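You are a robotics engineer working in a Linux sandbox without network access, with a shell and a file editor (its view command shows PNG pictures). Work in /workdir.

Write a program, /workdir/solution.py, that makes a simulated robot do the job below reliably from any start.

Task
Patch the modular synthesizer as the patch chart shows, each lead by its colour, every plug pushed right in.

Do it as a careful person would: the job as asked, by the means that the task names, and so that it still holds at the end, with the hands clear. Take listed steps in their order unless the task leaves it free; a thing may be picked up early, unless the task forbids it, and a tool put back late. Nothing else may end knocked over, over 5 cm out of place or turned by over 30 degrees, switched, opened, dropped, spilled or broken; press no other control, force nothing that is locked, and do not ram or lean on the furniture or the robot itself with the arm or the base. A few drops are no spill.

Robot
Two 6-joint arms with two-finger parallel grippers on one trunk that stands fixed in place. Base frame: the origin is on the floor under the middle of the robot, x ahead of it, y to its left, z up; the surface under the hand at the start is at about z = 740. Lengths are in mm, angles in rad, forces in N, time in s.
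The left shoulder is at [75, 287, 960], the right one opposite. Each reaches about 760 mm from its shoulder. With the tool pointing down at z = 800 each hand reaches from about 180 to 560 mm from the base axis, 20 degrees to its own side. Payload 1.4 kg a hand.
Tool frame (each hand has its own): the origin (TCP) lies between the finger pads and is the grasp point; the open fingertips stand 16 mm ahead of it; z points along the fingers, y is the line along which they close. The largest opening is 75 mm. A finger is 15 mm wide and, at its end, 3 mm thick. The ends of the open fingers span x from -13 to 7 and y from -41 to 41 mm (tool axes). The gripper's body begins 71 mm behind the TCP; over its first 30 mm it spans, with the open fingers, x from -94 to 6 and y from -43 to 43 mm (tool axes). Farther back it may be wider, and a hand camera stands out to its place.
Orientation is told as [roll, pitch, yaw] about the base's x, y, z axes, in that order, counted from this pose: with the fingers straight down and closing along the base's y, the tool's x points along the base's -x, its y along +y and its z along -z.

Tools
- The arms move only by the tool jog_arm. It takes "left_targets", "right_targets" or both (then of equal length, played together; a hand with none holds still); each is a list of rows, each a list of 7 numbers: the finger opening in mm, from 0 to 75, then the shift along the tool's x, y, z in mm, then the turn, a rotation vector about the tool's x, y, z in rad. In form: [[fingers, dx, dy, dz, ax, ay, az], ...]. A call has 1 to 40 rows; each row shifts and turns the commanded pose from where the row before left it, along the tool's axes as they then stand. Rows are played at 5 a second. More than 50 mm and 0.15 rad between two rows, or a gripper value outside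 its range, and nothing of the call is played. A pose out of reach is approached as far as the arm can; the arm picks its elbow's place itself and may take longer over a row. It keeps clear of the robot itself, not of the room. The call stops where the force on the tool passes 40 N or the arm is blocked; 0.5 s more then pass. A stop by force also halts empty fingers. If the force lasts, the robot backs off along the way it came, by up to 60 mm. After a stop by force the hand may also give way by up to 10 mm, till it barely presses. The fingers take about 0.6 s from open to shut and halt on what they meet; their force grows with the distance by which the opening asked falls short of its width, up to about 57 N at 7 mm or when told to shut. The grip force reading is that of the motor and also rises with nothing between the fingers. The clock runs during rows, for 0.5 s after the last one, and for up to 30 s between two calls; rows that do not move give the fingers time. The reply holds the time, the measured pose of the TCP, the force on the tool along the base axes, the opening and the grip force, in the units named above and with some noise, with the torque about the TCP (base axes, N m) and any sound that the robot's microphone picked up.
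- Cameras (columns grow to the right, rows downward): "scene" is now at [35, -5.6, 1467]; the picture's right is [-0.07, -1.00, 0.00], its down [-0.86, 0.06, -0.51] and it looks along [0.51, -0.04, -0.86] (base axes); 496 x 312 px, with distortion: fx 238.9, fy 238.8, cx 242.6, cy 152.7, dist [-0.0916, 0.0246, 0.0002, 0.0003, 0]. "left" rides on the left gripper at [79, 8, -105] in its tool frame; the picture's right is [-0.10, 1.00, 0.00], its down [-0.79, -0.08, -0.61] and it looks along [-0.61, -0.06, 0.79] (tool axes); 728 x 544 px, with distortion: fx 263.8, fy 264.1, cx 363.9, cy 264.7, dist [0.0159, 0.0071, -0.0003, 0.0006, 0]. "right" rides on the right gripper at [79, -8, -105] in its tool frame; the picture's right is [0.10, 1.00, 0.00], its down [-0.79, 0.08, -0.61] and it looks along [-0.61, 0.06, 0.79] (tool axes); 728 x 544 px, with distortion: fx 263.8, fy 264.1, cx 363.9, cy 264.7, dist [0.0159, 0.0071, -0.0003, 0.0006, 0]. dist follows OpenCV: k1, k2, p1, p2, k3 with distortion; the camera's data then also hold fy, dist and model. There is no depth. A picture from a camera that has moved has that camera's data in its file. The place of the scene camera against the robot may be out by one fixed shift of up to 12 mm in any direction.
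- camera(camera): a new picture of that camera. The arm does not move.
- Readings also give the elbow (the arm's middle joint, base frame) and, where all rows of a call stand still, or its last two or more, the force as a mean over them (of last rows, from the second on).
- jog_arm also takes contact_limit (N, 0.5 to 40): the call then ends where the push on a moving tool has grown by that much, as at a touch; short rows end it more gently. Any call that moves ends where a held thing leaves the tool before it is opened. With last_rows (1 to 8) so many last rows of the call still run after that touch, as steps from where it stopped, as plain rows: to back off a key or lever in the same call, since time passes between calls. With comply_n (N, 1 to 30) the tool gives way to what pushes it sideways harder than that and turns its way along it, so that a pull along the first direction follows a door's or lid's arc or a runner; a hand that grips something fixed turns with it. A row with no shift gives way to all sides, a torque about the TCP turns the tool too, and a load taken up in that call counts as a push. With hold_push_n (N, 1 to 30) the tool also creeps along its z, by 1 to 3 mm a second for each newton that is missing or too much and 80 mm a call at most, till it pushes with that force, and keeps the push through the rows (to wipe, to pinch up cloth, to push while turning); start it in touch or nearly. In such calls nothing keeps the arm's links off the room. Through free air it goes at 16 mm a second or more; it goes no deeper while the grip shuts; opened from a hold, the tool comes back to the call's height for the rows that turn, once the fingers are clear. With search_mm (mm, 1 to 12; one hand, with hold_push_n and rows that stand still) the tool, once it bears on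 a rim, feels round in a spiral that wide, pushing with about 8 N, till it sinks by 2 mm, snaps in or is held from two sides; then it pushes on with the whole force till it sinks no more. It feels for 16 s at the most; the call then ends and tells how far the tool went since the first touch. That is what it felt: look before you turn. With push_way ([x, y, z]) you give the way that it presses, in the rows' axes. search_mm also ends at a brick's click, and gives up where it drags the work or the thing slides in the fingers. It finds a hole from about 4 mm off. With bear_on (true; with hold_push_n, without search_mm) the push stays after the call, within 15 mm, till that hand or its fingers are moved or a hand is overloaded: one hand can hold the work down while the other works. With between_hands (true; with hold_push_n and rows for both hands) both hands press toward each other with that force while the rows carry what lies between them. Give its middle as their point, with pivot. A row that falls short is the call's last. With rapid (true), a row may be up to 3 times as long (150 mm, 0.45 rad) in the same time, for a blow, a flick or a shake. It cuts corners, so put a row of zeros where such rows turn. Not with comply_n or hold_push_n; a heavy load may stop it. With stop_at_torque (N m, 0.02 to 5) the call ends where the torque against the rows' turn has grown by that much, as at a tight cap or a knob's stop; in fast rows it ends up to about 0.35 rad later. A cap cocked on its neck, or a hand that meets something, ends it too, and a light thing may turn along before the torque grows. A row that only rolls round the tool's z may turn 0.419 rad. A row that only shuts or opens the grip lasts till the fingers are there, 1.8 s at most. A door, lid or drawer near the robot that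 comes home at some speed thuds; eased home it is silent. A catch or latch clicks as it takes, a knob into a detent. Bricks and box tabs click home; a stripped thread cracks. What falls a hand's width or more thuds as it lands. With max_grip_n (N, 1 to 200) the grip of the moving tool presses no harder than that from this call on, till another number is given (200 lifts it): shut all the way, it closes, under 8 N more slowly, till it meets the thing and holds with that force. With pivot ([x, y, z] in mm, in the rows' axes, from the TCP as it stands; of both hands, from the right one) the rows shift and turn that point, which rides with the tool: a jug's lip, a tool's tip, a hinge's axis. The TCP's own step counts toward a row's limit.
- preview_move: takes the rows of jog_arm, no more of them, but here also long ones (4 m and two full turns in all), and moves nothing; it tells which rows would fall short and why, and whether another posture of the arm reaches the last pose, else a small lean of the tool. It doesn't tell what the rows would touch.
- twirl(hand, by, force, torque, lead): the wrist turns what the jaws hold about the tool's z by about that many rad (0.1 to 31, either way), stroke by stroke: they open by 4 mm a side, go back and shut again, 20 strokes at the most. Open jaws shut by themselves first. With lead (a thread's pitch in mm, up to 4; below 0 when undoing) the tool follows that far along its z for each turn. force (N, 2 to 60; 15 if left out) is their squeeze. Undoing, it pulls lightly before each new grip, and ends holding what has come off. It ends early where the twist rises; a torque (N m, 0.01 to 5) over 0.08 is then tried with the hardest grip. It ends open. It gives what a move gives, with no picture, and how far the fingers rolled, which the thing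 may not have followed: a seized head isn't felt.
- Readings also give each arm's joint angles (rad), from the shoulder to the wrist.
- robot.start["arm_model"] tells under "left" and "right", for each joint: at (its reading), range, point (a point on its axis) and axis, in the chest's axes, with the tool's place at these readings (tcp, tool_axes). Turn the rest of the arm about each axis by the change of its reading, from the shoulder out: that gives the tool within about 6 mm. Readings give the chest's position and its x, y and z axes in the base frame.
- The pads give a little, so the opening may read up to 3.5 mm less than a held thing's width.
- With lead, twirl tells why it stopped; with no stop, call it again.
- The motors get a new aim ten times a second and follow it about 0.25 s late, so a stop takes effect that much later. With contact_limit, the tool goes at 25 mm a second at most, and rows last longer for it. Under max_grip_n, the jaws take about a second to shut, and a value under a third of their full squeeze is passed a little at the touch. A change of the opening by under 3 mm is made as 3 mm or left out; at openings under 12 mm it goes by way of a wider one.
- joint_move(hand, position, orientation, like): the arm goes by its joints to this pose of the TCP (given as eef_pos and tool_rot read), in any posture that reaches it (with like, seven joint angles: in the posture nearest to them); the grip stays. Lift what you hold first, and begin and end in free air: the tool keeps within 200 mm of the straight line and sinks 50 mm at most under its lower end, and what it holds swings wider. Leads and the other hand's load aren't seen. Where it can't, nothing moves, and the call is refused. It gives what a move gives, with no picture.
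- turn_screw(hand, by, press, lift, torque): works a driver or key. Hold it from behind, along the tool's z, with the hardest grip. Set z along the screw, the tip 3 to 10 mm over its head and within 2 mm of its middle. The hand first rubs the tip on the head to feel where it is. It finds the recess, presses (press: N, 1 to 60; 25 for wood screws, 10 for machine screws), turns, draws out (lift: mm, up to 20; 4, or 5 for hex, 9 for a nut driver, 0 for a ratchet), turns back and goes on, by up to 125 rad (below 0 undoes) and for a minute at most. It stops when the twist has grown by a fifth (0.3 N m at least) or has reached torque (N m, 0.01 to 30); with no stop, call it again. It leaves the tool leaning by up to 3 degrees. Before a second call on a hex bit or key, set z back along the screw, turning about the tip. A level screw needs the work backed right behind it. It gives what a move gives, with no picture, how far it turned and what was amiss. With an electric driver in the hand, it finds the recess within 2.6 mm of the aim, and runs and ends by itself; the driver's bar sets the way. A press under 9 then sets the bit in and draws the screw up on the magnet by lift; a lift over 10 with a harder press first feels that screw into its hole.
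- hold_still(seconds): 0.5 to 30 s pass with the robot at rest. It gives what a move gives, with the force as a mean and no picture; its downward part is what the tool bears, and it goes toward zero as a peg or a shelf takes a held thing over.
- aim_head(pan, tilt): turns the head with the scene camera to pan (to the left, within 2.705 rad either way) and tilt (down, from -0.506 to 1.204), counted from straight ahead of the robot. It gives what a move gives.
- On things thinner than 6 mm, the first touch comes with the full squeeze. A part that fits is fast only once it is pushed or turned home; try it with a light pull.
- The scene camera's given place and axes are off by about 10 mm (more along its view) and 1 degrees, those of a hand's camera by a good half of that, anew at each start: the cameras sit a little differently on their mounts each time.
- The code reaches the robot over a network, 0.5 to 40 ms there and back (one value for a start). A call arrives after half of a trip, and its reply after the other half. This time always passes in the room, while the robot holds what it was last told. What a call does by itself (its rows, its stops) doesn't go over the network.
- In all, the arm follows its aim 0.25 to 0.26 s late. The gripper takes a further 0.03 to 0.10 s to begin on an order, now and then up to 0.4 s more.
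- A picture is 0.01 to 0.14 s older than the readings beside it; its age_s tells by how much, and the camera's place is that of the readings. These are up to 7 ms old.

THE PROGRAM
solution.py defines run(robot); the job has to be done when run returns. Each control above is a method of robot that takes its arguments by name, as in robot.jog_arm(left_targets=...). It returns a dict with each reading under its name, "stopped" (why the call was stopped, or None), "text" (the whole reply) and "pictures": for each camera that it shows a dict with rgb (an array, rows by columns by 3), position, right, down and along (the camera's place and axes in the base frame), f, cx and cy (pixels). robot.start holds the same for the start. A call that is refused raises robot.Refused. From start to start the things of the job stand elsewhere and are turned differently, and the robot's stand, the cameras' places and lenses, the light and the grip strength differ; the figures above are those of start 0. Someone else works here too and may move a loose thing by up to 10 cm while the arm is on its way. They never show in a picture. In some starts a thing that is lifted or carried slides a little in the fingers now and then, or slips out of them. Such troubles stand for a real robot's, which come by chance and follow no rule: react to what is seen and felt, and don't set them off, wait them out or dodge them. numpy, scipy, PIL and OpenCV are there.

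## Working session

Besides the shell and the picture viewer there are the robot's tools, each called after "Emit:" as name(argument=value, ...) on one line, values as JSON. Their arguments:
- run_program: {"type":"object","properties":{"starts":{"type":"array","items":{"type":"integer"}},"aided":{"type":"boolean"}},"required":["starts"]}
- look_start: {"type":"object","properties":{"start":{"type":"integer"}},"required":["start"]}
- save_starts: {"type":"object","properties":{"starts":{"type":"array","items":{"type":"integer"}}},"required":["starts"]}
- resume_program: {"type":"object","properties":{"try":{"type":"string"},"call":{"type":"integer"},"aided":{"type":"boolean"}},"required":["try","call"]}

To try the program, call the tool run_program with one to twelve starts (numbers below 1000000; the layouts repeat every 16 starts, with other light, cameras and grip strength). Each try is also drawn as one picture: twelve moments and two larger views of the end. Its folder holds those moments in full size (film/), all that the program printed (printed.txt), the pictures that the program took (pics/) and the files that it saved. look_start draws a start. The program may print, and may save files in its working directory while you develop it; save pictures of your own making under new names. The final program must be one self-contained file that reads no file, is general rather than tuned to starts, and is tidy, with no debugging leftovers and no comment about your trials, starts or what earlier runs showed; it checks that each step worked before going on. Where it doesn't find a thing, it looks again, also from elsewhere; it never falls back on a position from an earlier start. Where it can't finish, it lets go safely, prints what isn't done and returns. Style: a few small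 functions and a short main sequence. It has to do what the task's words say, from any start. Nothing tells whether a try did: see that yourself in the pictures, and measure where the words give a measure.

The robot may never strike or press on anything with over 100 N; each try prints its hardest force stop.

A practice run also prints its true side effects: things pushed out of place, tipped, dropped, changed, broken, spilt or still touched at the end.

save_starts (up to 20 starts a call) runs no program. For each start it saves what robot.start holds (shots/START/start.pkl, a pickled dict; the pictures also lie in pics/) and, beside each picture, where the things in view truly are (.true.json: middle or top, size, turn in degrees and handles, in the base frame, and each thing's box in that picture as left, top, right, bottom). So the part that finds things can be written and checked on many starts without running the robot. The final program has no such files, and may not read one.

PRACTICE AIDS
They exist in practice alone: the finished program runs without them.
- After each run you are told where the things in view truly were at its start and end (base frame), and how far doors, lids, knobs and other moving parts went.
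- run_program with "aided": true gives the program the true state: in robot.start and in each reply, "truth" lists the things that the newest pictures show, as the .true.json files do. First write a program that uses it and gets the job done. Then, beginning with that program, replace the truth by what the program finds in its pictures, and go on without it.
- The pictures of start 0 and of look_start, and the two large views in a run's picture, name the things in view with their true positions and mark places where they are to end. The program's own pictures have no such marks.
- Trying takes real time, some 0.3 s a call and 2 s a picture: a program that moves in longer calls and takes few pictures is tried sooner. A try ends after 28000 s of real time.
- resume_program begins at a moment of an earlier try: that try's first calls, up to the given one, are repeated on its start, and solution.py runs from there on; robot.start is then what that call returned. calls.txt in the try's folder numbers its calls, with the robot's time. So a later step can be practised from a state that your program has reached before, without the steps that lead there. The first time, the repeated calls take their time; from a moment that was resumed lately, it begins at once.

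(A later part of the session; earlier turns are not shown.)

```bash
cd /workdir && head -c 29000 src/g_moves.py
```

```text
# ---------------------------------------------------------------- choosing poses

PITCH = 60    # degrees between the fingers and a plug that is held for plugging in
READY = Plug(HOLD, np.array([np.sin(np.radians(PITCH)), 0, np.cos(np.radians(PITCH))]))
HANG = np.array([60, 0, 430])    # where a hand lets a lead hang, from the place that both hands reach best

# Grasps as pitch, roll about the plug and skew against it: for a plug on the table, for any other, for plugging in.
FROM_ABOVE = grid(range(40, 141, 5), range(-18, 19, 6), grid((0, 180), range(-36, 37, 12)).sum(1))
FROM_ANYWHERE = grid(range(45, 136, 15), range(-180, 180, 15), grid((0, 180), (-24, 0, 24)).sum(1))
FOR_PLUGGING = grid([PITCH, PITCH + 6], range(-180, 180, 6), [0])


def hand_axes(held):
    """In the tool's frame: the way the fingers point across the held plug, the way they close, the plug's axis."""
    ahead = unit(UP - held.axis[2] * held.axis)
    return ahead, np.cross(held.axis, ahead), held.axis


def overhang(held):
    """How far the fingertips reach along the held plug beyond its sleeve's middle."""
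    return ([6, 0, 16] - held.middle) @ held.axis


def misfit(held):
    """How far a grip is from the best one for plugging in; above 1 it won't do."""
    pitch, depth = np.degrees(np.arctan2(held.axis[0], held.axis[2])), (HOLD - held.middle) @ hand_axes(held)[0]
    return max(abs(pitch - 58) / 11, abs(depth - 4) / 7, abs(overhang(held) - 6) / 9)


def backed(T, mm):
    return T @ pose(np.eye(3), -mm * UP)


def grasp_pose(plug, pitch, roll=0, skew=0):
    turn = euler('ZXY', np.radians(roll), np.radians(skew), -np.radians(pitch))
    return pose(plug_frame(plug.axis) @ turn, plug.along(-BEHIND), HOLD)


def rate_grasps(bench, arm, plug, angles, others):
    """The cost and the strain of these grasps, with the other arm at these joint angles."""
    pitch, roll, skew = angles.T
    poses, around = grasp_pose(plug, pitch, roll, skew), (28, bench.boxes(plug.middle[2] > 60), others)
    cost = 15 * np.sin(np.radians(skew)) ** 2 + np.abs(pitch - 90) / 25 + 3 * (skew > 90) + 20 * max(0.8 - plug.score(), 0)
    cost += np.square(arm.solve(poses)[:, 4:] - [np.pi / 2, 0]) @ [4, 0.4]
    if plug.lies():
        beside = plug.along(np.arange(-16, 9, 4))[:, None] + np.outer([-15, -12, -9, 9, 12, 15], plug_frame(plug.axis)[:, 1])
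        cost += (roll / 9) ** 2 + 20 * bench.clutter(beside).mean() - 7 * ((pitch == PITCH) & (skew == 0))
    strain = arm.strain(poses, *around)
    strain[strain < 30] += arm.strain(backed(poses[strain < 30], 45), *around) / 2
    return cost + strain, strain


def choose_grasp(bench, plugs):
    """The strain, the arm, the plug and the angles of the best grasp of a loose plug."""
    options = []
    for arm, plug in itertools.product(bench.arms, plugs):
        angles = FROM_ABOVE if plug.lies() else FROM_ANYWHERE
        cost, strain = rate_grasps(bench, arm, plug, angles, None)
        options.append((cost.min() + (arm not in bench.out), strain[cost.argmin()], arm, plug, angles[cost.argmin()]))
    return min(options, key=lambda option: option[0])[1:]


def cord_room(poses, cord):
    """How far a hanging cord stays from the backs of the fingers at these poses."""
    x, y, z = np.moveaxis(apply(inv(poses), cord), -1, 0)
    depths, backs = np.array(FINGER)[::-1, :2].T
    return np.maximum(np.interp(z, depths, backs) - x, np.abs(y) - 48).min(-1)


def choose_offer(bench, arm, plug, cord):
    """The pose in which the other hand had best offer its hanging plug (None: as it is), and the grasp's angles."""
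    upper, options = arm.other, []
    in_the_way = np.maximum(16 - cord_room(grasp_pose(plug, *FOR_PLUGGING.T), cord[4:]), 0) ** 2 / 12 + 2 * (FOR_PLUGGING[:, 0] > PITCH)
    for turn in (None, 0, 25, -25, 50, -50, 80, -80):
        move = np.eye(4) if turn is None else pose(rot(np.radians(turn) * UP), bench.site()[0] + HANG - (30, 0, 280), plug.middle)
        offer = move @ upper.tool()
        cost = rate_grasps(bench, arm, plug.moved(move), FOR_PLUGGING, upper.solve(offer))[0] + in_the_way
        extra = 0 if turn is None else 5 + upper.strain(offer[None], 10, FIXTURES)[0]
        options.append((cost.min() + extra, None if turn is None else offer, FOR_PLUGGING[cost.argmin()]))
    note('offers', np.array([option[0] for option in options]), cord_room(grasp_pose(plug, *min(options, key=lambda o: o[0])[2]), cord[4:]))
    return min(options, key=lambda option: option[0])[1:]


def seating(arm, held, jack, boxes):
    """The best tool pose that stands the held plug's tip on the jack, and its strain."""
    ahead, across, axis = hand_axes(held)
    headings = np.radians(np.arange(-120, 121, 6))
    poses = pose(euler('Z', headings) @ [ahead, -across, -axis], JACKS[jack], held.along(PIN))
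    strain = arm.strain(shifted(poses, (SLEEVE - PIN) * UP), 22, boxes) + 5 * (arm.solve(poses)[:, 4] - np.pi / 2) ** 2 + headings ** 4 * 2
    return poses[np.argmin(strain)], strain.min()


def choose_jacks(bench, colour):
    """The hands with their jacks, in the order of plugging in. A hand that reaches neither jack gets a spare one."""
    options = []
    for (first, second), (jack, mate) in itertools.product(itertools.permutations(bench.arms), itertools.permutations(CHART[colour])):
        begin = seating(first, READY, jack, bench.boxes())[1]
        for other in set(range(len(JACKS))) - {jack, *bench.plugged}:
            cost = begin + 12 * (first.side * (JACKS[jack][1] - JACKS[other][1]) < 0)
            if other != mate:
                cost += 12 + max(np.linalg.norm(JACKS[other] - JACKS[jack]) - 170, 0) + 3 * (JACKS[other][0] > -20)
            options.append((cost, first, jack, second, other))
    best = (np.inf,)
    for cost, first, jack, second, other in sorted(options, key=lambda option: option[0]):
        if cost < best[0]:
            cost += seating(second, READY, other, bench.boxes(also=[jack]))[1]
            best = min(best, (cost, (first, jack), (second, other)), key=lambda option: option[0])
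    note('plan', best[0], [(arm.hand, jack) for arm, jack in best[1:]])
    return best[1:]


def way_in(arm, goal):
    """A pose in front of the goal from which the hand passes under the loops."""
    ahead = unit(goal[:3, 2] * [1, 1, 0])
    poses = shifted(goal, np.outer([-120, -95, -70, -40], ahead) + np.outer([35, 45, 55, 60], UP))
    return poses[np.argmax(np.minimum(np.minimum(arm.slack(poses), arm.room(poses) / 100 - 0.1), 0))]


def waiting(bench, arm, goal):
    """A pose beside the other hand's goal, clear of that hand but near enough to leave the lead slack."""
    offsets = grid(range(-160, 41, 20), range(-180, 181, 20), (70, 110))
    offsets = offsets[(np.linalg.norm(offsets, axis=1) < 205) & (arm.side * offsets @ bench.site()[1] > 50)]
    places = apply(goal, HOLD) + offsets
    poses = pose(leaning(arm.outward(places), PITCH), places, HOLD)
    room = np.minimum(*(arm.room(poses, arm.other.solve(T)) for T in (goal, way_in(arm.other, goal))))
    return poses[np.argmin(arm.strain(poses, 10, bench.boxes(True)) - np.minimum(room, 50) / 2 + offsets[:, 0] / 40)]


# ---------------------------------------------------------------- getting a lead into the hands

def let_go(arm, gap=30, back=70):
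    arm.grip(gap)
    arm.nudge(backed(arm.tool(), back), 12)


def close_on(arm, plug, goal):
    """Bring the open fingers round the plug, a little deeper than the goal, and shut them. True if they have it well;
    else they let go."""
    goal = shifted(goal, (1.5 if plug.lies() else 4.5) * unit(goal[:3, 2] - goal[:3, 2] @ plug.axis * plug.axis))
    arm.nudge(backed(goal, 26), 10)
    arm.settle(backed(goal, 20), HOLD, (2, 2, 3))
    arm.nudge(goal, 4)
    if plug.middle[2] > 0:
        arm.settle(goal, HOLD, (2.5, 2.5, 2.5))
    held = plug.moved(inv(arm.tool()))
    if arm.grip(18) and arm.width() < 21:
        arm.grip(0)
    note('down', held, 'gap', arm.width())
    arm.held = Plug(held.middle * [1, 0, 1], unit(held.axis * [1, 0, 1]))
    if not arm.holds() or arm.width() < 8.7:
        let_go(arm, 32)
    return arm.holds()


def pick(bench, arm, plug, angles, colour, sights, cord=()):
    """Look at the plug from close by and grip it, keeping off the boxes round its cord if it hangs. True if the fingers have it."""
    note('grasp', arm.hand, plug, angles)
    arm.gap = 60
    if not bench.go(arm, backed(grasp_pose(plug, *angles), 45), 30, 50, bool(cord), cord):
        return False
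    sights = [(view, 0.3 * colours) for view, colours in sights] + sights_of([arm.look()], colour)
    seen = plug_near(plug.middle, sights)
    note('close', seen)
    dev_plug(arm, seen, colour)
    options = grasp_pose(seen, *(angles + grid([0], range(-180, 180, 3), [0])).T)
    goal = options[np.argmax((options * grasp_pose(plug, *angles))[:, :3, :3].sum((1, 2)))]
    if seen.scores[-1] < 0.45 or seen.axis @ plug.axis < 0.85 or arm.slack(goal) < -0.08:
        return False
    arm.gap = 24 + 20 * abs(np.sin(np.radians(angles[2]))) if seen.lies() else 31
    return close_on(arm, seen, goal)


def shove(bench, y, way):
    """Slide the synthesizer some 25 mm at this y, toward the robot (way -1) or away from it (1), with shut fingers."""
    spot, along = np.array([-way * 96.0, y, -26]), np.array([way, 0, 0])
    arm = bench.nearest(spot)
    poses = pose(leaning(*grid(arm.outward(spot) + np.arange(-30, 31, 10), range(15, 56, 5)).T), spot, HOLD)
    start = poses[np.argmin(arm.strain(poses, 0, bench.boxes()) + 5 * np.abs(poses[:, :2, 2] - [0.5 + 0.25 * way, 0]).sum(1))]
    arm.gap = 0
    if bench.go(arm, shifted(start, 45 * UP), 30, 50, True) and arm.nudge(start, 8):
        newtons, pulse, gone = 4, np.r_[0.25, 0.5, 0.75, [1] * 4, 0.6, 0.3, 0], 0
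        for _ in range(16):
            arm.press(np.array([shifted(start, (gone + 8) * along)] * len(pulse)), HOLD, np.outer(newtons * pulse, along))
            gone, before = (arm.at() - spot) @ along, gone
            note('shoved', newtons, arm.at() - spot)
            newtons += 2 * (gone < before + 3)
            if gone > 42 or newtons > 22 or arm.at()[2] > -6:
                break
        arm.nudge(pose(start[:3, :3], arm.at() - 12 * along + 40 * UP, HOLD), 10)
    bench.view(arm, (0, y / 3, 0), 0, 30, 300)
    note('slid', bench.slid(grid([0], (-170, 0, 170), [0]))[:, 0])


def set_straight(bench):
    """Slide the synthesizer back if it has got out of its place."""
    ends = grid([0], (-180, 180), [0])
    for _ in range(5):
        off = bench.slid(ends)[:, 0]
        if abs(off.mean()) > 32:
            shove(bench, ends[np.argmax(np.abs(off)), 1], -np.sign(off.mean()))


def pick_loose(bench, colour):
    """Grip a plug of the loose lead, making room for that behind the synthesizer if need be. The hand, or None."""
    for _ in range(6):
        plugs, sights = bench.search(colour)
        if not plugs:
            return None
        strain, arm, plug, angles = choose_grasp(bench, plugs)
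        note('strain', strain)
        if strain < 8 or plug.middle[0] < 66 or bench.slid(np.zeros(3))[0] < -45:
            if strain < 60 and pick(bench, arm, plug, angles, colour, sights):
                return arm
            bench.misses.append(plug.middle)
            return None
        shove(bench, 180 * arm.side, -1)
    return None


def hoist(bench, arm):
    """Raise the gripped plug till its lead hangs free. True if it does. A lead that lies by a corner of the synthesizer
    may be caught round the foot there; it comes out when drawn straight up, with the case lifting a little."""
    spot = arm.at()[:2]
    corner = np.sign(spot) * (68, 195)
    spot = corner + (20, 0) if np.linalg.norm(spot - corner) < 160 else np.clip(spot, (-180, -300), (80, 300))
    arm.nudge(shifted(arm.tool(), 50 * UP), 12)
    if not (arm.holds() and bench.go(arm, arm.aloft(np.r_[spot, 130]), 30, 30)):
        return False
    for height in (330, 375, 420):
        arm.nudge(arm.aloft(np.r_[spot, height]), 14)
        if arm.holds() and arm.at()[2] > height - 20:
            return True
    return False


def around(points, half):
    return [(point - half, point + half) for point in points]


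def find_hanging(bench, arm, colour):
    """The plug that hangs from the other hand, once it has stopped swinging, or else None; and the sights of it."""
    upper, views = arm.other.held.moved(arm.other.tool()), []
    spot = upper.middle - upper.axis * (45, 45, 0) - 280 * UP
    bench.robot.hold_still(seconds=8)
    for turn in (35, -5, 15):
        views.append(bench.view(arm, spot, turn, 60, 240, avoid=around(np.linspace(spot, upper.middle, 5), 40), unlike=views))
        if len(views) > 1:
            sights = sights_of(views, colour)
            plugs = find_plugs(sights, spot - (130, 130, 70), spot + 130, lambda points: points[..., 2] > 0)
            note('hanging', *plugs)
            if plugs and plugs[0].score() > (0.62 if len(views) == 2 else 0.5):
                return plugs[0], sights
    return None, []


def take_hanging(bench, arm, colour):
    """Grip the plug that hangs from the other hand, ready for plugging in. True if the fingers have it."""
    upper, site = arm.other, bench.site()[0]
    offer = upper.aloft(site + HANG, UP)
    for attempt in range(7):
        if offer is not None:
            bench.go(upper, offer, 30, 25)
        if not upper.holds():
            break
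        plug, sights = find_hanging(bench, arm, colour)
        if plug is None:
            offer = upper.aloft(site + HANG, rot(2.4 * attempt * UP) @ [1, 0, 0])
            continue
        cord = trace_cord(plug, sights, upper.at())
        offer, angles = choose_offer(bench, arm, plug, cord)
        if offer is None and pick(bench, arm, plug, angles, colour, sights, around([*cord[::2], *np.linspace(cord[-1], upper.at(), 6)], 10)):
            return True
    return False


def spread(bench, height):
    """Bring the hands side by side in front of the synthesizer, turned toward each other."""
    site, left = bench.site()
    ahead = np.degrees(np.arctan2(-left[0], left[1]))
    return bench.go_both({arm: pose(leaning(ahead - 55 * arm.side, 45), site + 80 * arm.side * left + height * UP, HOLD) for arm in bench.arms})


def swap(bench, arm):
    """The other hand goes up, and this one lets its plug hang from it, with the cord drawn straight."""
    site, left = bench.site()
    top, chord = arm.other.aloft(site + HANG, UP), 160 * arm.side * left - 245 * UP
    if spread(bench, 280) and bench.go_both({arm.other: top, arm: arm.aloft(site + HANG + chord, unit(chord), arm.other.solve(top))}):
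        note('release', arm.tool()[:3, :3] @ arm.held.axis @ unit(chord))
        let_go(arm, 60)


def lay_down(bench):
    """Put what the hands hold on the table, with the fingers pointing down so that no loop of cord stays on them."""
    for arm in sorted(bench.arms, key=lambda arm: arm.at()[2]):
        if arm.gap == 0 and arm.width() > 1:
            if not arm.other.holds():
                place = np.array([-150, np.clip(arm.at()[1], -150, 150), TABLE + 28])
                bench.go(arm, pose(leaning(arm.outward(place), 15), place, HOLD), 25, 30)
            let_go(arm, 24, 100)
            bench.park(arm)


# ---------------------------------------------------------------- plugging in

def measure_held(arm, colour):
    """The held plug in the tool's frame, by how the hand's camera sees it against the panel."""
    view = arm.look()
    expected = arm.held.moved(view.T @ inv(arm.mount()))
    seen = expected.refit(sights_of([view], colour), (0.05, 1.5, 4, 0.002, 0.06), 0)
    dev_plug(arm, seen, colour)
    return seen.moved(inv(arm.tool()))


def find_hole(arm, goal, tip, start, end):
    """Set the pin down at `start` from the goal and draw it lightly to `end`. True if the hole has caught it."""
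    arm.settle(shifted(goal, start + 6 * UP), tip, (1, 1, 3))
    arm.nudge(shifted(goal, start - UP), 2.5)
    arm.press(shifted(goal, [start - UP] * 3), tip, np.outer([2, 4, 4], -UP))
    trail, way = [arm.at(tip)], unit(end - start)
    for stretch in np.linspace(start, end, 13)[1:].reshape(4, 3, 3):
        pull = 3 * unit((apply(goal, tip) + stretch[-1] + 8 * way - trail[-1]) * [1, 1, 0])
        arm.press(shifted(goal, stretch - UP), tip, pull - 4 * UP)
        trail.append(arm.at(tip))
        sunk = max(point[2] for point in trail) - trail[-1][2]
        if sunk > 1.5 or sunk > 0.7 and len(trail) > 2 and (trail[-1] - trail[-2]) @ way < 1:
            dev_trail(goal, tip, trail)
            return True
    dev_trail(goal, tip, trail)
    return (trail[-1] - trail[-3]) @ way < 2


def push_home(arm, goal, tip):
    """Push the plug down, rocking it a little so that it doesn't jam. True if it has snapped in."""
    ahead, across = unit(goal[:3, 2] * [1, 1, 0]), goal[:3, 1]
    newtons = np.r_[7, 10, np.linspace(12, 23, 16), 19, 15, 11, 7, 3, 1]
    rows = np.arange(len(newtons))
    rocking = np.outer(0.06 * np.sin(rows * np.pi / 3), across) + np.outer(0.035 * np.sin(rows * np.pi / 4.5), ahead)
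    turns = rot(rocking * (rows <= 18)[:, None]) @ goal[:3, :3]
    place = arm.at(tip)
    depths = np.linspace(0, place[2] - seated(0).along(PIN)[2], 9)[np.minimum(rows, 8)]
    arm.press(pose(turns, place - np.outer(depths, UP), tip), tip, np.outer(newtons, -UP))
    note('push', dev_rel(arm, goal, tip), 57.3 * between(goal, arm.tool())[:3] @ np.array([ahead, across, UP]).T)
    return 'snap' in arm.reply['text']


def seat(arm, goal, tip):
    """Push the plug home from where the hole has caught it. Whether it has snapped in; None if it isn't even in the hole."""
    caught = arm.at(tip)
    for _ in range(2):
        if push_home(arm, goal, tip):
            return True
        if arm.at(tip)[2] > -3.5 or np.linalg.norm((arm.at(tip) - caught)[:2]) > 5:
            return None
    return False if arm.at(tip)[2] < -5.5 else None


def withdraw(bench, arm, jack):
    """Let go of the plug in the jack, look at it and back away."""
    way_out = way_in(arm, shifted(arm.tool(), 25 * UP))
    let_go(arm, 22)
    bench.check([arm.look()], [jack])
    arm.nudge(way_out, 20)


def insert(bench, arm, colour, jack):
    """Plug the held plug into the jack and let go of it. True if it then stands there."""
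    goal = seating(arm, arm.held, jack, bench.boxes())[0]
    arrived = bench.go(arm, shifted(goal, 20 * UP), 12, 20)
    for side, reach in ((0, 6), (0, 10), (2.5, 10), (-2.5, 10)):
        if not (arrived and arm.holds()):
            break
        held = measure_held(arm, colour)
        (goal, strain), tip = seating(arm, held, jack, bench.boxes()), held.along(PIN)
        note('held', held, 'strain', strain)
        if strain > 25:
            break
        ahead, across, _ = hand_axes(held) @ goal[:3, :3].T
        if find_hole(arm, goal, tip, side * across - reach * ahead, side * across + reach * ahead):
            snapped = seat(arm, goal, tip)
            if snapped is not None:
                bench.plugged[jack], bench.proud[jack] = colour, 0 if snapped and overhang(held) < 10.5 else 3
                withdraw(bench, arm, jack)
                return jack in bench.plugged
        arm.nudge(pose(goal[:3, :3], apply(goal, tip) + 20 * UP, tip), 8)
    arm.nudge(way_in(arm, goal), 15)
    return False


def plug_in(bench, colour):
    """Plug in both ends of the lead that the hands hold."""
    (first, jack), (second, mate) = choose_jacks(bench, colour)
    goal = seating(first, first.held, jack, bench.boxes())[0]
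    if (bench.go_both({first: way_in(first, goal), second: waiting(bench, second, goal)})
            and insert(bench, first, colour, jack) and second.holds()):
        mark(bench, 'second', colour)
        bench.go(second, way_in(second, seating(second, second.held, mate, bench.boxes())[0]), 20, 30)
        insert(bench, second, colour, mate)


def take_standing(bench, jack, next_jack=None):
    """Grip the plug that stands in the jack, with a hand that reaches the next one too. The hand, or None."""
    boxes = [box for box in bench.boxes() if distance(JACKS[jack] + 20 * UP, [box]) > 0]
    arm = min(bench.arms, key=lambda arm: sum(seating(arm, READY, j, boxes)[1] for j in {jack, next_jack} - {None}))
    goal = shifted(seating(arm, READY, jack, boxes)[0], (SLEEVE - PIN + bench.proud[jack] + BEHIND) * UP)
    arm.gap = 24
    if bench.go(arm, way_in(arm, goal), 30, 50, True) and arm.nudge(backed(goal, 45), 15):
        arm.look()
        if close_on(arm, Plug(seated(jack).along(-bench.proud[jack]), -UP), goal):
            return arm
    return None


def press_home(bench, jack):
    """Grip a plug that may stand proud and push it right in."""
    arm = take_standing(bench, jack)
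    if arm:
        push_home(arm, arm.tool(), arm.held.along(PIN))
        bench.proud[jack] = 0
        withdraw(bench, arm, jack)


def pull_out(bench, arm, jack):
    """Draw the gripped plug out of its jack. True if it has come out."""
    start, tip = arm.tool(), arm.held.along(PIN)
    for newtons in (4, 7, 10, 13, 16):
        rocking = rot(np.outer(0.04 * np.sin(np.arange(10) * np.pi / 2.25), start[:3, 1])) @ start[:3, :3]
        arm.press(pose(rocking, apply(start, tip) + 10 * UP, tip), tip, np.outer(newtons * np.r_[0.3, 0.6, [1] * 5, 0.6, 0.3, 0], UP))
        note('pull', newtons, arm.at(tip) - JACKS[jack])
        if arm.at(tip)[2] > -5:
            del bench.plugged[jack]
            return arm.nudge(shifted(start, 40 * UP), 8) and arm.holds()
    return False


def plug_held(bench, colour):
    """Get the other end of the lead that one hand holds, too, regrip till both grips will do, and plug it in."""
    for _ in range(5):
        free = [arm for arm in bench.arms if not arm.holds()]
        if len(free) == 1 and (bench.jacks_of(colour) or not take_hanging(bench, free[0], colour)) or len(free) == 2:
            return
        mark(bench, 'plug_in', colour)
        if all(arm.holds() and misfit(arm.held) < 1 for arm in bench.arms) and spread(bench, 280) and spread(bench, 160):
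            plug_in(bench, colour)
        if all(arm.holds() for arm in bench.arms):
            swap(bench, max(bench.arms, key=lambda arm: misfit(arm.held)))


def plug_lead(bench, colour):
    """Take the lead from the table, or out of the one jack that it is in, and plug in both of its ends."""
    jacks = bench.jacks_of(colour)
    arm = take_standing(bench, jacks[0]) if jacks else pick_loose(bench, colour)
    if arm and (not jacks or pull_out(bench, arm, jacks[0])) and hoist(bench, arm):
        mark(bench, 'held', colour)
        plug_held(bench, colour)


def move_plug(bench, colour, spare, jack):
    arm = take_standing(bench, spare, jack)
    if arm and pull_out(bench, arm, spare):
        insert(bench, arm, colour, jack)


# ---------------------------------------------------------------- the job

def patch(bench, colour):
    """One go at getting the lead of this colour right into its jacks."""
    mark(bench, 'patch', colour)
    has, needs = set(bench.jacks_of(colour)), set(CHART[colour])
    if (needs - has) & set(bench.plugged) or not bench.finds_panel():
        return
    if len(has) < 2:
        plug_lead(bench, colour)
    elif has != needs:
        move_plug(bench, colour, *has - needs, *needs - has)
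    lay_down(bench)
    for jack in needs & set(bench.jacks_of(colour)):
        if bench.proud[jack] > PROUD:
            press_home(bench, jack)
    set_straight(bench)


def inspect(bench):
    """Look at each plug in the panel from two sides."""
    mark(bench, 'inspect')
    for y in (120, 0, -120) if bench.finds_panel() else ():
        arm, views = bench.nearest((-20, y, 0), 100), []
        for turn in (0, 45):
            views.append(bench.view(arm, (-20, y, 10), turn, 60, 220, unlike=views))
        bench.check(views, [jack for jack in bench.plugged if abs(JACKS[jack][1] - y) <= 60])


def run(robot):
    bench = Bench(robot)
    for _ in range(4):
        for colour in CHART:
            for _ in range(3):
                if not bench.done(colour):
                    patch(bench, colour)
        inspect(bench)
        if all(map(bench.done, CHART)) or bench.home is None:
            break
    for arm in bench.arms:
        bench.park(arm)
    mark(bench, 'end', bench.plugged)
    for colour in CHART:
        print(f'The {colour} lead is', 'plugged in.' if bench.done(colour) else 'NOT plugged in as the chart shows.')
```

```bash
cd /workdir && cat src/b_world.py | head -0; sed -n 1,200p src/c_view.py; cat src/d_plug.py; cat dev/x2.py dev/dbg.py dev/ed.py
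```

```text
# ---------------------------------------------------------------- pictures and the panel in them

def camera_pose(picture):
    u, _, vt = np.linalg.svd(np.array([picture['right'], picture['down'], picture['along']]).T)
    return pose(u @ vt, np.array(picture['position']))


class View:
    """A picture, the pose T of its camera and a mask of what the robot itself doesn't hide."""

    def __init__(self, picture, T):
        self.T, self.K = T, np.array([[picture['f'], 0, picture['cx']], [0, picture['fy'], picture['cy']], [0, 0, 1]])
        source = cv2.initUndistortRectifyMap(self.K, np.array(picture['dist']), None, self.K, picture['rgb'].shape[1::-1], cv2.CV_32F)
        smooth = cv2.GaussianBlur(picture['rgb'].astype(np.float32), (0, 0), 0.6)
        self.image = cv2.remap(smooth, *source, cv2.INTER_LINEAR, borderMode=cv2.BORDER_REPLICATE)
        self.log = np.log(self.image + 8)
        self.tint = self.log[..., ::2] - self.log[..., 1:2]
        self.free = cv2.remap(np.ones_like(source[0]), *source, cv2.INTER_NEAREST)

    def project(self, points, T=None):
        P = (self.K @ inv(self.T if T is None else T)[:3]).astype(points.dtype)
        u, v, w = P[:, :3] @ points.reshape(-1, 3).T + P[:, 3:]
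        return np.stack([u, v] / np.maximum(w, 1), -1).reshape(points.shape[:-1] + (2,))

    def slopes(self, points, T):
        """Where the points are seen, and how that changes as the camera turns and shifts."""
        at = self.project(points, T)
        return at, np.stack([self.project(points, nudged(T, d)) - at for d in 1e-4 * np.eye(6)], -1) / 1e-4

    def cover(self, blocks):
        """A mask that is 0 where these convex sets of points show."""
        mask = np.ones_like(self.free)
        for block in blocks:
            block = block[apply(inv(self.T), block)[:, 2] > 5]
            if len(block):
                cv2.fillConvexPoly(mask, cv2.convexHull(self.project(block).clip(-9000, 9000).round().astype(np.int32)), 0)
        return mask

    def layers(self, image):
        """The image for points above the panel, and for those below it, which the synthesizer's case may hide."""
        return np.dstack([image, image * self.cover([grid(np.linspace(-66, 66, 12), np.linspace(-215, 215, 40), [0])])])

    def read(self, layers, points):
        values = sample(layers, self.project(points))
        return np.where(points[..., 2] < -2, values[..., 1], values[..., 0])


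def sample(image, pixels):
    values = cv2.remap(image, pixels.reshape(len(pixels), -1, 2).astype(np.float32), None, cv2.INTER_LINEAR)
    return values.reshape(pixels.shape[:-1] + image.shape[2:])


def find_panel(view):
    """The panel's pose in the base frame by its pattern of light and dark modules, and how well that fits."""
    cell, cheek, modules = 4.0, (70, 45, 30), [(170, 155, 140), (150, 150, 155), (60, 75, 105), (55, 55, 60)]
    pattern = np.full((40, 108, 3), cheek, np.float32)
    pattern[36:] = 150, 115, 70
    for i, shade in enumerate((0, 2, 1, 3, 0)):
        pattern[4:36, 4 + 20 * i:24 + 20 * i] = modules[shade]
    ground = grid(np.arange(100, 850, cell), np.arange(-800, 800, cell), [0]).reshape(-1, 400, 3)
    best = (-1, None)
    for yaw in np.radians(np.arange(-75, 76, 2.5)):
        frame = pose(rot(yaw * UP), PANEL_HEIGHT * UP)
        above = sample(view.log, view.project(apply(frame, ground)))
        _, fit, _, (col, row) = cv2.minMaxLoc(cv2.matchTemplate(above, np.log(pattern + 8), cv2.TM_CCOEFF_NORMED))
        if fit > best[0]:
            best = fit, pose(frame[:3, :3], apply(frame, ground[row, col] + cell * np.array([19.5, 53.5, 0])))
    return best


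def panel_edges():
    """Points on the panel's edges, the way to their brighter side and the colour channel that shows it."""
    rows = [(x, y, 0, 0, side, 0, 0) for y, side in ((120, 1), (40, -1), (-40, 1), (-120, -1)) for x in range(-61, 62, 5)]
    for y in grid((160, 0, -160), range(-35, 36, 5)).sum(1):
        rows += [(-64.25, y, -0.7, 1, 0, 0, 2), (65.1, y, 0.7, -1, 0, 0, 2)]
    rows = np.array(rows)
    return rows[:, :3], rows[:, 3:6], rows[:, 6].astype(int)


EDGE_AT, EDGE_SIDE, EDGE_CHANNEL = panel_edges()


def edge_profiles(view, T, reach):
    """The rise in brightness across each edge point, by half pixels; how the points move; which are in view."""
    at, slopes = view.slopes(EDGE_AT, T)
    along = unit(view.project(EDGE_AT + np.cross(EDGE_SIDE, 0.5 * UP), T) - at)
    across = along[:, ::-1] * [-1, 1]
    across *= np.sign(((view.project(EDGE_AT + 0.5 * EDGE_SIDE, T) - at) * across).sum(1, keepdims=True))
    line = at[:, None] + np.arange(-reach - 2, reach + 2.1, 0.5)[:, None] * across[:, None]
    profile = sum(sample(view.log, line + k * along[:, None]) for k in (-1.5, 0, 1.5)) / 3
    light = np.exp(profile[np.arange(len(at)), :, EDGE_CHANNEL])
    rise = 2 * (light[:, 6:-2] - light[:, 2:-6]) / (light[:, 8:] + light[:, :-8])
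    seen = (sample(view.free, line) > 0.9) & (apply(inv(T), EDGE_AT)[:, 2:] > 30)
    seen = seen[:, 8:] & seen[:, :-8]
    return rise * seen, np.einsum('ij,ijk->ik', across, slopes), seen[:, 2 * reach]


def hole_centres(view, T):
    """The jacks whose holes show, and the holes' pixels."""
    offsets = grid(np.linspace(-4, 4, 33), np.linspace(-4, 4, 33), [0])
    radius = np.linalg.norm(offsets, axis=1)
    pixels = view.project(JACKS[:, None] + offsets, T)
    light = sample(view.image, pixels).max(-1)
    rim, dark = np.percentile(light[:, radius > 3], 25, axis=1), light[:, radius < 2.5].min(1)
    size = np.linalg.svd(pixels[:, [32, -33]] - pixels[:, :1], compute_uv=False)[:, 1]
    shows = (sample(view.free, pixels) > 0.9).all(1) & (dark < 0.7 * rim) & (rim - dark > 8) & (size > 3.5)
    weight = (np.clip((dark + rim)[:, None] / 2 - light, 0, None) * (radius < 3.8))[shows, :, None]
    return JACKS[shows], (pixels[shows] * weight).sum(1) / weight.sum(1)


def climb(score, cov, rounds, count):
    """The offset from zero with the best score, by ever narrower random draws."""
    draw, mean = np.random.default_rng(0), np.zeros(len(cov))
    for step in range(rounds):
        tries = draw.multivariate_normal(mean, cov, count)
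        best = tries[np.argsort(-score(tries, step))[:count // 12]]
        mean, cov = best.mean(0), 1.25 * np.cov(best.T) + 0.1 * cov
    return mean


def fit_camera(view, doubt, share):
    """The camera's pose by the panel's edges and holes, and its covariance; None unless this share of the edges fits."""
    rise, slopes, _ = edge_profiles(view, view.T, 70)
    maps = [cv2.GaussianBlur(np.clip(rise - 0.08, 0, 0.3), (0, 1), blur) for blur in np.geomspace(20, 3, 12)]

    def score(tries, step):
        return maps[step][np.arange(len(rise)), np.clip(np.rint(2 * tries @ slopes.T).astype(int) + 140, 0, 280)].sum(1)

    T = nudged(view.T, climb(score, doubt, 12, 800))
    for reach in (8, 5, 4, 3, 2, 2):
        rise, slopes, seen = edge_profiles(view, T, reach + 1)
        peak = np.argmax(rise[:, 2:-2], 1) + 2
        a, b, c = (rise[np.arange(len(peak)), peak + i] for i in (-1, 0, 1))
        edge = (b > 0.15) & (b >= a) & (b >= c) & (a > 0) & (c > 0)
        jacks, holes = hole_centres(view, T) if reach <= 3 else (JACKS[:0], np.zeros((0, 2)))
        at, hole_slopes = view.slopes(jacks, T)
        A = np.vstack([slopes[edge], hole_slopes.reshape(-1, 6)])
        off = np.r_[((peak + 0.5 * (a - c) / np.minimum(a - 2 * b + c, -1e-6)) / 2 - reach - 1)[edge], (holes - at).ravel()]
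        worth, d = np.r_[np.ones(edge.sum()), np.full(holes.size, 8)], np.zeros(6)
        for _ in range(5):
            weight = worth / (1 + ((off - A @ d) / (0.25 * reach)) ** 2) ** 2
            firmness = A.T @ (A * weight[:, None]) + inv(doubt)
            d = np.linalg.solve(firmness, A.T @ (weight * off) - inv(doubt) @ between(view.T, T))
        T = nudged(T, d)
    fits = (np.abs(off - A @ d) < 0.8)[:edge.sum()].sum()
    view.fit = fits, seen.sum(), len(jacks)
    return (T, inv(firmness)) if fits > share * max(110, seen.sum()) else None


# ---------------------------------------------------------------- plugs in the pictures

# Colours as (log red/green, log blue/green): the leads, and the wood, panel and wall behind them.
TINTS = {'red': (1.15, -0.17), 'yellow': (0.24, -1.4), 'blue': (-0.33, 0.46), 'green': (-0.75, -0.65), 'pink': (0.68, 0.3)}
BACKDROPS = [(0.22, -0.33), (0.08, -0.08), (0.38, 0.1), (0.55, -0.45)]
BLUE_MODULE, ITS_TINT = grid((-66, 66), (-122, -38), [0]), (-0.2, 0.24)


def colour_map(view, colour):
    """How much each pixel is of the lead's colour, from -1 to 1."""
    red, blue = cv2.split(view.tint)

    def share(back_red, back_blue):
        way = TINTS[colour][0] - back_red, TINTS[colour][1] - back_blue
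        return ((red - back_red) * way[0] + (blue - back_blue) * way[1]) / (way[0] ** 2 + way[1] ** 2 + 1e-3)

    core = np.all([share(*other) > 0.45 for other in BACKDROPS + [t for name, t in TINTS.items() if name != colour]], 0)
    core &= (share(*ITS_TINT) > 0.45) | (view.cover([BLUE_MODULE]) > 0)
    away = cv2.distanceTransform((~core).astype(np.uint8), cv2.DIST_L2, 5)
    weight, *around = (cv2.GaussianBlur(np.float32(away > 2.5) * part, (0, 0), 2) for part in (1, red, blue))
    rim = np.clip((share(*(around / (weight + 1e-6))) - 0.45) / 0.3, -1, 1)
    return view.layers(np.where(away > 2.5, -1, np.where(weight < 0.01, 1, rim)).astype(np.float32))


# Points on a plug's outline (along it, across it, toward its rim), the way out there, and the part: side, end, tail.
OUTLINE = np.array([(s, (5.2 + s / 55) * side, 0, 0, side, 0, 0) for s in (-11, -6, -1, 4, 8, 11.5) for side in (-1, 1)]
                   + [(SLEEVE, t, np.sqrt(27.5 - t * t), 1, 0, 0, 1) for t in (-3.4, -2, -0.7, 0.7, 2, 3.4)]
                   + [(s, (5.4 + s / 7.2) * side, 0, 0, side, 0, 2) for s in (-16, -19, -22, -25) for side in (-1, 1)])


def agreement(view, colours, middles, axes):
    """How well each outline point lies on an edge of the colour, for plugs with these middles and axes."""
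    ray = middles - view.T[:3, 3]
    across = unit(np.cross(axes, ray))
    rim = np.cross(across, axes) * -np.sign((axes * ray).sum(-1, keepdims=True))
    pixel = np.linalg.norm(ray[0]) / view.K[0, 0]
    probes = OUTLINE[:, None, :3] + OUTLINE[:, None, 3:6] * np.array([[-pixel], [pixel], [-2.4], [3]])
    values = view.read(colours, np.float32(middles)[:, None] + np.float32(probes.reshape(-1, 3)) @ np.float32(np.stack([axes, across, rim], 1)))
    return values.reshape(len(ray), -1, 4) @ [0.25, -0.25, 0.25, -0.25]


def plug_frame(axis):
    """Axes with z along the plug and x as far upward as can be."""
    y = unit(np.cross(axis, UP + [1e-3, 0, 0]))
    return np.stack([np.cross(y, axis), y, axis], -1)


class Plug:
    """A plug by its sleeve's middle and its axis toward the pin; `scores` tell how well each sight shows it."""

    def __init__(self, middle, axis, scores=()):
        self.middle, self.axis, self.scores = middle, axis, np.array(scores)

    def moved(self, T):
        return Plug(apply(T, self.middle), T[..., :3, :3] @ self.axis, self.scores)

    def along(self, mm):
        return self.middle + np.multiply.outer(mm, self.axis)

    def lies(self):
        return self.middle[2] < TABLE + 2 * RADIUS and abs(self.axis[2]) < 0.25

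    def score(self):
        """Off the table it takes two sights to place a plug."""
        return np.sort(np.r_[0, self.scores])[-1 if self.lies() else -2]

    def refit(self, sights, spread=(3, 3, 3, 0.25, 0.25), lying=1):
        """The plug near this one that fits best in the sights, pairs of a view and its colour map. The spread is in
        depth, across and along the plug as the last sight shows it, then in tilt, the first two ways."""
        across = unit(np.cross(self.axis, self.middle - sights[-1][0].T[:3, 3]))
        frame = np.array([np.cross(across, self.axis), across, self.axis])

        def vary(d):
            return self.middle + d[:, :3] @ frame, unit(self.axis + d[:, 3:] @ frame[:2])

        def score(d, _):
            middles, axes = vary(d)
            height, tilt = middles[:, 2] - TABLE - RADIUS, np.abs(axes[:, 2])
            unlikely = np.minimum(0.02 * np.abs(height) + 0.4 * tilt, 0.2) + 0.1 * np.maximum(-1.5 - height, 0)
            fit = sum(agreement(*sight, middles, axes).mean(1) for sight in sights)
            return fit - lying * unlikely - 0.005 * ((d / spread) ** 2).sum(1)

        middles, axes = vary(climb(score, np.diag(np.square(spread)), 9, 240)[None])
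        agree = np.array([agreement(*sight, middles, axes)[0] for sight in sights])
        parts = np.sort([agree[:, OUTLINE[:, 6] == part].mean(1) for part in range(3)], 0)
        return Plug(middles[0], axes[0], (parts[0] + parts[1]) / 2)


def sights_of(views, colour):
    return [(view, colour_map(view, colour)) for view in views]


def plug_near(spot, sights):
    """The plug that fits best around this spot, whichever way it points."""
    draw = np.random.default_rng(0)
    axes = unit(draw.normal(size=(1500, 3)) * [1, 1, 0.1 if spot[2] < TABLE + 2 * RADIUS else 1])
    middles = spot + axes * draw.uniform(-12, 12, (1500, 1)) + draw.normal(size=(1500, 3)) * [1.2, 1.2, 0.5]
    best = np.argmax(sum(agreement(*sight, middles, axes).mean(1) for sight in sights))
    fits = [Plug(middles[best], sign * axes[best]).refit(sights) for sign in (1, -1)]
    return max(fits, key=lambda fit: fit.scores.sum())


def stands_out(plug, sights):
    """False if what looks like a plug is only a part of some larger thing of its colour."""
    view, colours = sights[np.argmax(plug.scores)]
    around = plug.middle + grid(range(-44, 45, 2), range(-44, 45, 2), [0])
    return not plug.lies() or (view.read(colours, around[None]) > 0).mean() < 0.27


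def in_line(plug, other, sights):
    """True if the sight that shows the plug best shows the other one at the same spot."""
    best = np.argmax(plug.scores)
    eye = sights[best][0].T[:3, 3]
    return other.scores[best] > 0.4 and np.linalg.norm(np.cross(unit(plug.middle - eye), other.along([-8, 0, 8]) - eye), axis=1).min() < 8


def find_plugs(sights, low, high, allowed):
    """The plugs that the sights show between the corners `low` and `high`, where they are `allowed`; the best first."""
    space = np.float32(np.stack(np.meshgrid(*map(np.arange, low, high, (4, 4, 5)), indexing='ij'), -1))
    widths = [np.zeros(space.shape[:3])]
    for view, colours in sights:
        thick = view.layers(cv2.distanceTransform(np.uint8(colours[..., 0] > 0), cv2.DIST_L2, 5))
        radius = view.read(thick, space) * ((space - view.T[:3, 3]) @ view.T[:3, 2]) / view.K[0, 0]
        widths.append(np.minimum(radius, 3 * RADIUS - 1.5 * radius))
    second, first = np.sort(widths, 0)[-2:]
    width = np.where(space[..., 2] > TABLE + RADIUS, second, np.maximum(0.9 * first, 1.1 * second))
    crowding = cv2.blur(np.float32(width[..., 0] > 3.2), (23, 23))[..., None]
    space, rank, plugs = space[width > 3.2], (width * (1 - crowding) ** 2)[width > 3.2], []
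    left = (distance(space, FIXTURES[:2]) > 2) & allowed(space)
    while left.any() and len(plugs) < 10:
        spot = space[np.argmax(rank * left)]
        plugs.append(plug_near(spot, sights))
        left &= np.linalg.norm(space[:, None] - np.vstack([spot, plugs[-1].along([-16, -8, 0, 8])]), axis=-1).min(1) > 11
    plugs.sort(key=lambda plug: np.maximum(plug.scores, 0).sum(), reverse=True)
    plugs = [plug for i, plug in enumerate(plugs) if plug.score() > 0.45 and allowed(plug.middle) and stands_out(plug, sights)
             and not any(in_line(plug, better, sights) for better in plugs[:i])]
    return sorted(plugs, key=Plug.score, reverse=True)


def trace_cord(plug, sights, other_end):
    """Points along the plug's cord. Where no sight shows it, it is taken to run toward its other end."""
    gaps = [(view, cv2.distanceTransform(np.uint8(colours[..., 0] < 0), cv2.DIST_L2, 5)) for view, colours in sights]
    draw, points, way = np.random.default_rng(0), [plug.along(-24)], -plug.axis
    for _ in range(15):
        ways = unit(way + 0.4 * draw.normal(size=(400, 3)))
        ahead = points[-1] + ways[:, None] * np.linspace(4, 20, 5)[:, None]
        off = sum(np.minimum(sample(gap, view.project(ahead)), 5).mean(1) for view, gap in gaps)
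        way = ways[np.argmin(off - ways @ (way + 3.5 * unit(other_end - points[-1])))]
        points.append(points[-1] + 10 * way)
    return np.array(points)

_job = run
def run(robot):
    job = open('/workdir/dev/job.txt').read().split()
    if job == ['all']: return _job(robot)
    bench = Bench(robot)
    if job[0] != 'new':
        what = restore(bench, job[0], int(job[1]))
        if what[0] in ('plug_in', 'held'):
            plug_held(bench, what[1]); lay_down(bench)
    for colour in job[2:] or [*CHART, 'inspect']:
        if colour == 'inspect': inspect(bench); continue
        if colour == 'stop': break
        for _ in range(3):
            if not bench.done(colour):
                patch(bench, colour)
    mark(bench, 'end', bench.plugged)
    for arm in bench.arms:
        bench.park(arm)


# ================= dev only
import pickle, time, sys, os
np.set_printoptions(precision=1, suppress=True, linewidth=170)
LOG, TRUTH, CALLS, STATES = [], {}, [0], {}
def show(x):
    if isinstance(x, Plug): return f'P({x.middle} {np.round(x.axis * 100).astype(int)} {np.round(x.scores * 100).astype(int)})'.replace('  ', ' ')
    return f'{x:.1f}' if isinstance(x, float) else str(x)
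OUT = open('notes.txt', 'w')
def note(*a): print(f'[{CALLS[0]} {TRUTH.get("t", 0):.0f}s]', *map(show, a), file=OUT, flush=True)
def mark(bench, *what):
    note('=====', *what[:4])
    STATES[CALLS[0]] = dict(what=what, plugged=dict(bench.plugged), home=bench.home, proud=dict(bench.proud), out=[a.hand for a in bench.out],
        arms=[{k: (v.middle, v.axis) if isinstance(v, Plug) else v for k, v in a.__dict__.items() if k not in ('robot', 'linkage', 'other')} for a in bench.arms])
    for a in STATES[CALLS[0]]['arms']: a['reply'] = {k: v for k, v in a['reply'].items() if k != 'pictures'}
def restore(bench, run, call):
    st = pickle.load(open(f'/workdir/runs/{run}/states.pkl', 'rb'))[call]
    bench.plugged = st['plugged']; bench.home = st['home']; bench.proud = st.get('proud', {}); bench.out = {a for a in bench.arms if a.hand in st['out']}; CALLS[0] = call
    for a, d in zip(bench.arms, st['arms']): a.__dict__.update(d); a.held = a.held and Plug(*a.held)
    return st['what']
def dev_plug(arm, seen, colour):
    L = [t for t in TRUTH.get('now', []) if t['name'] == colour + ' plug']
    if not L: return
    c = [apply(inv(TRUTH.get('S', arm.panel())), np.array(t['centre'], float)) + [0, 0, 0] - 2.5 * seen.axis for t in L]; i = int(np.argmin([np.linalg.norm(x - seen.middle) for x in c]))
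    a = arm.panel()[:3, :3] @ seen.axis
    note('      true', c[i] - seen.middle, 'tilt', L[i]['tilt'], 'est', round(np.degrees(np.arccos(-a[2]))))
def dev_truth(arm, colour=''):
    out = []
    for t in TRUTH.get('now', []):
        c = apply(inv(arm.panel()), np.array(t['centre'])).round().astype(int).tolist()
        if t['name'].startswith(colour) and t['name'].endswith(' plug') and (colour or c[2] > 20): out.append(f"{t['name'][0]}{c}y{t['yaw'] + 90:.0f}t{t['tilt']}")
        if t['name'].startswith('modular'): out.append(f"S{c}y{t['yaw'] + 90:.0f}t{t['tilt']}")
    return ' '.join(out).replace(', ', ' ')
def dev_look(arm): arm.look(); note('   truth', dev_truth(arm))
def dev_scene(bench, arm, colour=''):
    bench.robot.camera(camera='scene'); note('   scene', arm.at(HOLD), np.array(arm.reply[arm.hand + '_wrist_force']), dev_truth(arm, colour))
def dev_trail(goal, tip, trail):
    f = unit(goal[:3, 2] * [1, 1, 0]); note('  trail', *[np.array([f, np.cross(UP, f), UP]) @ (p - apply(goal, tip)) for p in trail])
def dev_rel(arm, goal, tip):
    f = unit(goal[:3, 2] * [1, 1, 0]); return np.array([f, np.cross(UP, f), UP]) @ (arm.at(tip) - apply(goal, tip))
class Spy:
    def __init__(s, robot): s.r = robot; s.start = robot.start; s.Refused = robot.Refused
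    def __getattr__(s, name):
        def call(**k):
            r = getattr(s.r, name)(**k); CALLS[0] += 1; TRUTH['last'] = r
            if 'time_s' in r: TRUTH['t'] = r['time_s']
            if r.get('truth'):
                TRUTH['now'] = r['truth']
                for t in r['truth']:
                    if t['name'].startswith('modular'): TRUTH['S'] = pose(rot(np.radians(t['yaw'] + 90) * UP), np.array(t['centre']) + [0, 0, 20.])
            return r
        return call
_look, _play, _init = Arm.look, play, Arm.__init__
def init(self, robot, hand):
    if 'pictures' not in robot.start or hand not in robot.start['pictures']:
        robot.start = pickle.load(open('/workdir/shots/0/start.pkl', 'rb'))
    _init(self, robot, hand)
def look(self, *a, **k):
    v = _look(self, *a, **k); r = TRUTH['last']; p = r['pictures'][self.hand]
    LOG.append(dict(hand=self.hand, pic={k: x for k, x in p.items() if k != 'rgb'}, jpg=cv2.imencode('.png', p['rgb'])[1], T=v.T, placed=v.placed, joints=self.joints, errors=self.errors, call=CALLS[0],
                    tool=self.tool(), mount=self.mount(), panel=self.panel(), given_mount=self.given_mount, given_panel=self.given_panel, blocks=apply(self.tool(), gripper_blocks(self.width())), truth=r.get('truth'), gap=self.width()))
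    note(f'  look#{len(LOG) - 1} {self.hand[0]}', tuple(int(x) for x in v.fit), *((v.off * np.repeat([57.3, 1], 3), round(v.chi)) if hasattr(v, 'off') else ()), ('SLID' if v.slid else '') if v.placed else 'UNPLACED')
    return v
def play(paths):
    ok = _play(paths); self = next(iter(paths))
    if not ok: note('  STOP', [a.hand[0] for a in paths], [l[:130] for l in self.reply['text'].split('\n') if 'reach' in l or 'stopped' in l], *[(a.joints * 100).round().astype(int) for a in paths])
    if 'heard' in self.reply['text']: note('  ', [l for l in self.reply['text'].split('\n') if 'heard' in l])
    return ok
Arm.look, Arm.__init__ = look, init
_run = run
def run(robot):
    t0 = time.time()
    try: _run(Spy(robot))
    except Exception:
        import traceback; print(''.join(l for l in traceback.format_exc().splitlines(True) if '^' not in l)[-900:])
    finally:
        pickle.dump(LOG, open('log.pkl', 'wb')); pickle.dump(STATES, open('states.pkl', 'wb')); print('real s', round(time.time() - t0), 'cpu', round(time.process_time()))
def sub(p,pairs):
    p='/workdir/src/'+p; s=open(p).read()
    for a,b in pairs:
        assert s.count(a)==1,(p,s.count(a),a); s=s.replace(a,b)
    open(p,'w').write(s)
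def cut(p,a,b,new=''):
    p='/workdir/src/'+p; s=open(p).read(); i=s.index(a); j=s.index(b,i) if b else len(s); open(p,'w').write(s[:i]+new+s[j:])
```

```bash
cd /workdir && cat dev/x4.py; ls runs | tail -12; cat runs/038*/notes.txt 2>/dev/null | tail -30; cat dev/s.py; cat dev/n.sh; cat dev/build.sh
```

```text
def run(robot):
    z = [0] * 6
    def show(t, r): print(t, r['time_s'], r['left_eef_pos'], r['left_tool_rot'], r['left_finger_gap'], r['right_finger_gap'], r['left_gripper_force'], r['right_gripper_force'], r['stopped'])
    r = robot.jog_arm(left_targets=[[75, 0, 0, -10, 0, 0, 0]] * 2, right_targets=[[0] + z] * 2); show('a', r)
    P, O, J = r['left_eef_pos'], r['left_tool_rot'], r['left_joint angles']
    r = robot.joint_move(hand='left', position=P, orientation=O, like=J); show('same', r); print(r['text'][:200])
    r = robot.jog_arm(left_targets=[[75, 0, 0, -20, 0, 0, 0]] * 3); r = robot.jog_arm(left_targets=[[75, 0, 0, 20, 0, 0, 0]] * 3); show('there and back', r)
    r = robot.joint_move(hand='left', position=[P[0], P[1] + 50, P[2]], orientation=O, like=J); show('+50', r)
    r = robot.jog_arm(left_targets=[[75] + z] * 3); show('still', r)
    for n in (10, 6):
        r = robot.jog_arm(left_targets=[[0] + z], max_grip_n=n); show(f'shut{n}', r)
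        r = robot.jog_arm(left_targets=[[0] + z] * 5); show('more', r)
        r = robot.jog_arm(left_targets=[[0] + z] * 2, max_grip_n=200); show('firm', r)
        r = robot.jog_arm(left_targets=[[75] + z] * 4); show('open', r)
034_start4
035_start4
036_start0
036_start1
036_start13
036_start3
036_start4
036_start6
036_start7
036_start8
037_start6
038_start4
# compact story of runs: s.py 032 [starts]
import sys,re,glob
for d in ([f'/workdir/runs/{sys.argv[1]}_start{s}' for s in sys.argv[2:]] or sorted(glob.glob(f'/workdir/runs/{sys.argv[1]}_start*'))):
    print(d.split('/')[-1],end=''); last=None
    for l in open(d+'/notes.txt'):
        m=re.match(r'\[(\d+) (\d+)s\] *(.*)',l)
        if not m: continue
        c,t,x=m.groups(); o=''
        sc=lambda: '/'.join(re.findall(r'\[([^\[\]]*)\]\)',x)[0].split()[-2:]) if 'P(' in x else '-'
        if x.startswith('===== patch'): o=f'\n {c} {x.split()[2]}:'
        elif x.startswith('===== end'): o=f'\n {c} end {t}s '+str(len(re.findall(':',x)))
        elif x.startswith('===== inspect'): o=f'\n {c} inspect'
        elif x.startswith('====='): o=f'<{c}{"I" if "plug_in" in x else "H" if "held" in x else "II"}>'
        elif x.startswith('found') and 'P(' not in x: o='f-'
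        elif x.startswith('again') and 'P(' not in x: o='a-'
        elif x.startswith('hanging'): o='h'+sc()
        elif x.startswith('offers'): v=[float(t) for t in re.sub(r'[\[\]]',' ',x).split()[1:]]; d=v.pop(); o='o%.0f'%v[0]+('>%.0f'%min(v) if min(v)<v[0] else '')+('d%.0f'%d if d<10 else '')
        elif x.startswith('stereo'): o='m'+sc()+(':'+x.split()[-1] if float(x.split()[-1])>.8 else '')
        elif x.startswith('strain') and float(x.split()[1])>5: o='s%.0f'%float(x.split()[1])
        elif x.startswith('grasp'): a=[float(v) for v in x[x.rindex('[')+1:-1].split()]; o=x.split()[1][0].upper()+('' if a[0]==60 and a[2]==0 else '+' if a[0]==66 else '(%d,%d,%d)'%tuple(a))
        elif x.startswith('close'): o='c'+sc().split('/')[-1]
        elif x.startswith('down'): o='g' if 9<float(x.split()[-1])<10 else 'G'+x.split()[-1]
        elif x.startswith('STOP'): o='STOP:'+('arm' if 'other arm' in x else 'body' if 'body' in x else 'force' if 'force' in x else 'blocked' if 'blocked' in x else 'left' if 'left the tool' in x else 'joint' if 'joint' in x else 'reach')+f'@{c}'
        elif 'heard' in x: o='!'+x.split('heard: ')[1][:-2].replace('snap','')
        elif x.startswith('release'): o='sw'
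        elif x.startswith('trail'): o='t%d'%x.count('[')
        elif x.startswith('push'): o='p%.0f'%-float(x.split(']')[0].split()[-1])
        elif x.startswith('standing'): z=float(x.split(']')[0].split()[-1]); q=max(map(float,x.split('[')[-1].strip(']').split())); o='st' if abs(z)<1.2 and q>.55 else f'st{x.split()[1]}:{z}/{q}'
        elif x.startswith('held') and float(x.split()[-1])>5: o='hs%.0f'%float(x.split()[-1])
        elif x.startswith('slid'): o='slid'+x[5:].replace(' ',',').replace(',,',',')
        elif x.startswith(('FLIP','REFUSED','EMPTY','pull','NOTE')): o=x.split()[0] if x[0]!='N' else x[5:]
        elif 'SLID' in x: o='SLID'
        if o: print(' '+o,end='')
    print()
#!/bin/bash
# usage: n.sh run [from_call to_call]
awk -v a=${2:-0} -v b=${3:-99999} '{c=substr($1,2)+0} c>=a && c<=b' /workdir/runs/$1/notes.txt | grep -v 'look#.*[0-9] *$' | grep -v 'found$' | sed 's/  */ /g; s/\[ /[/g; s/ \]/]/g' | cut -c1-${W:-170}
#!/bin/bash
cd /workdir; cat src/[a-y]_*.py "$@" > solution.py
```

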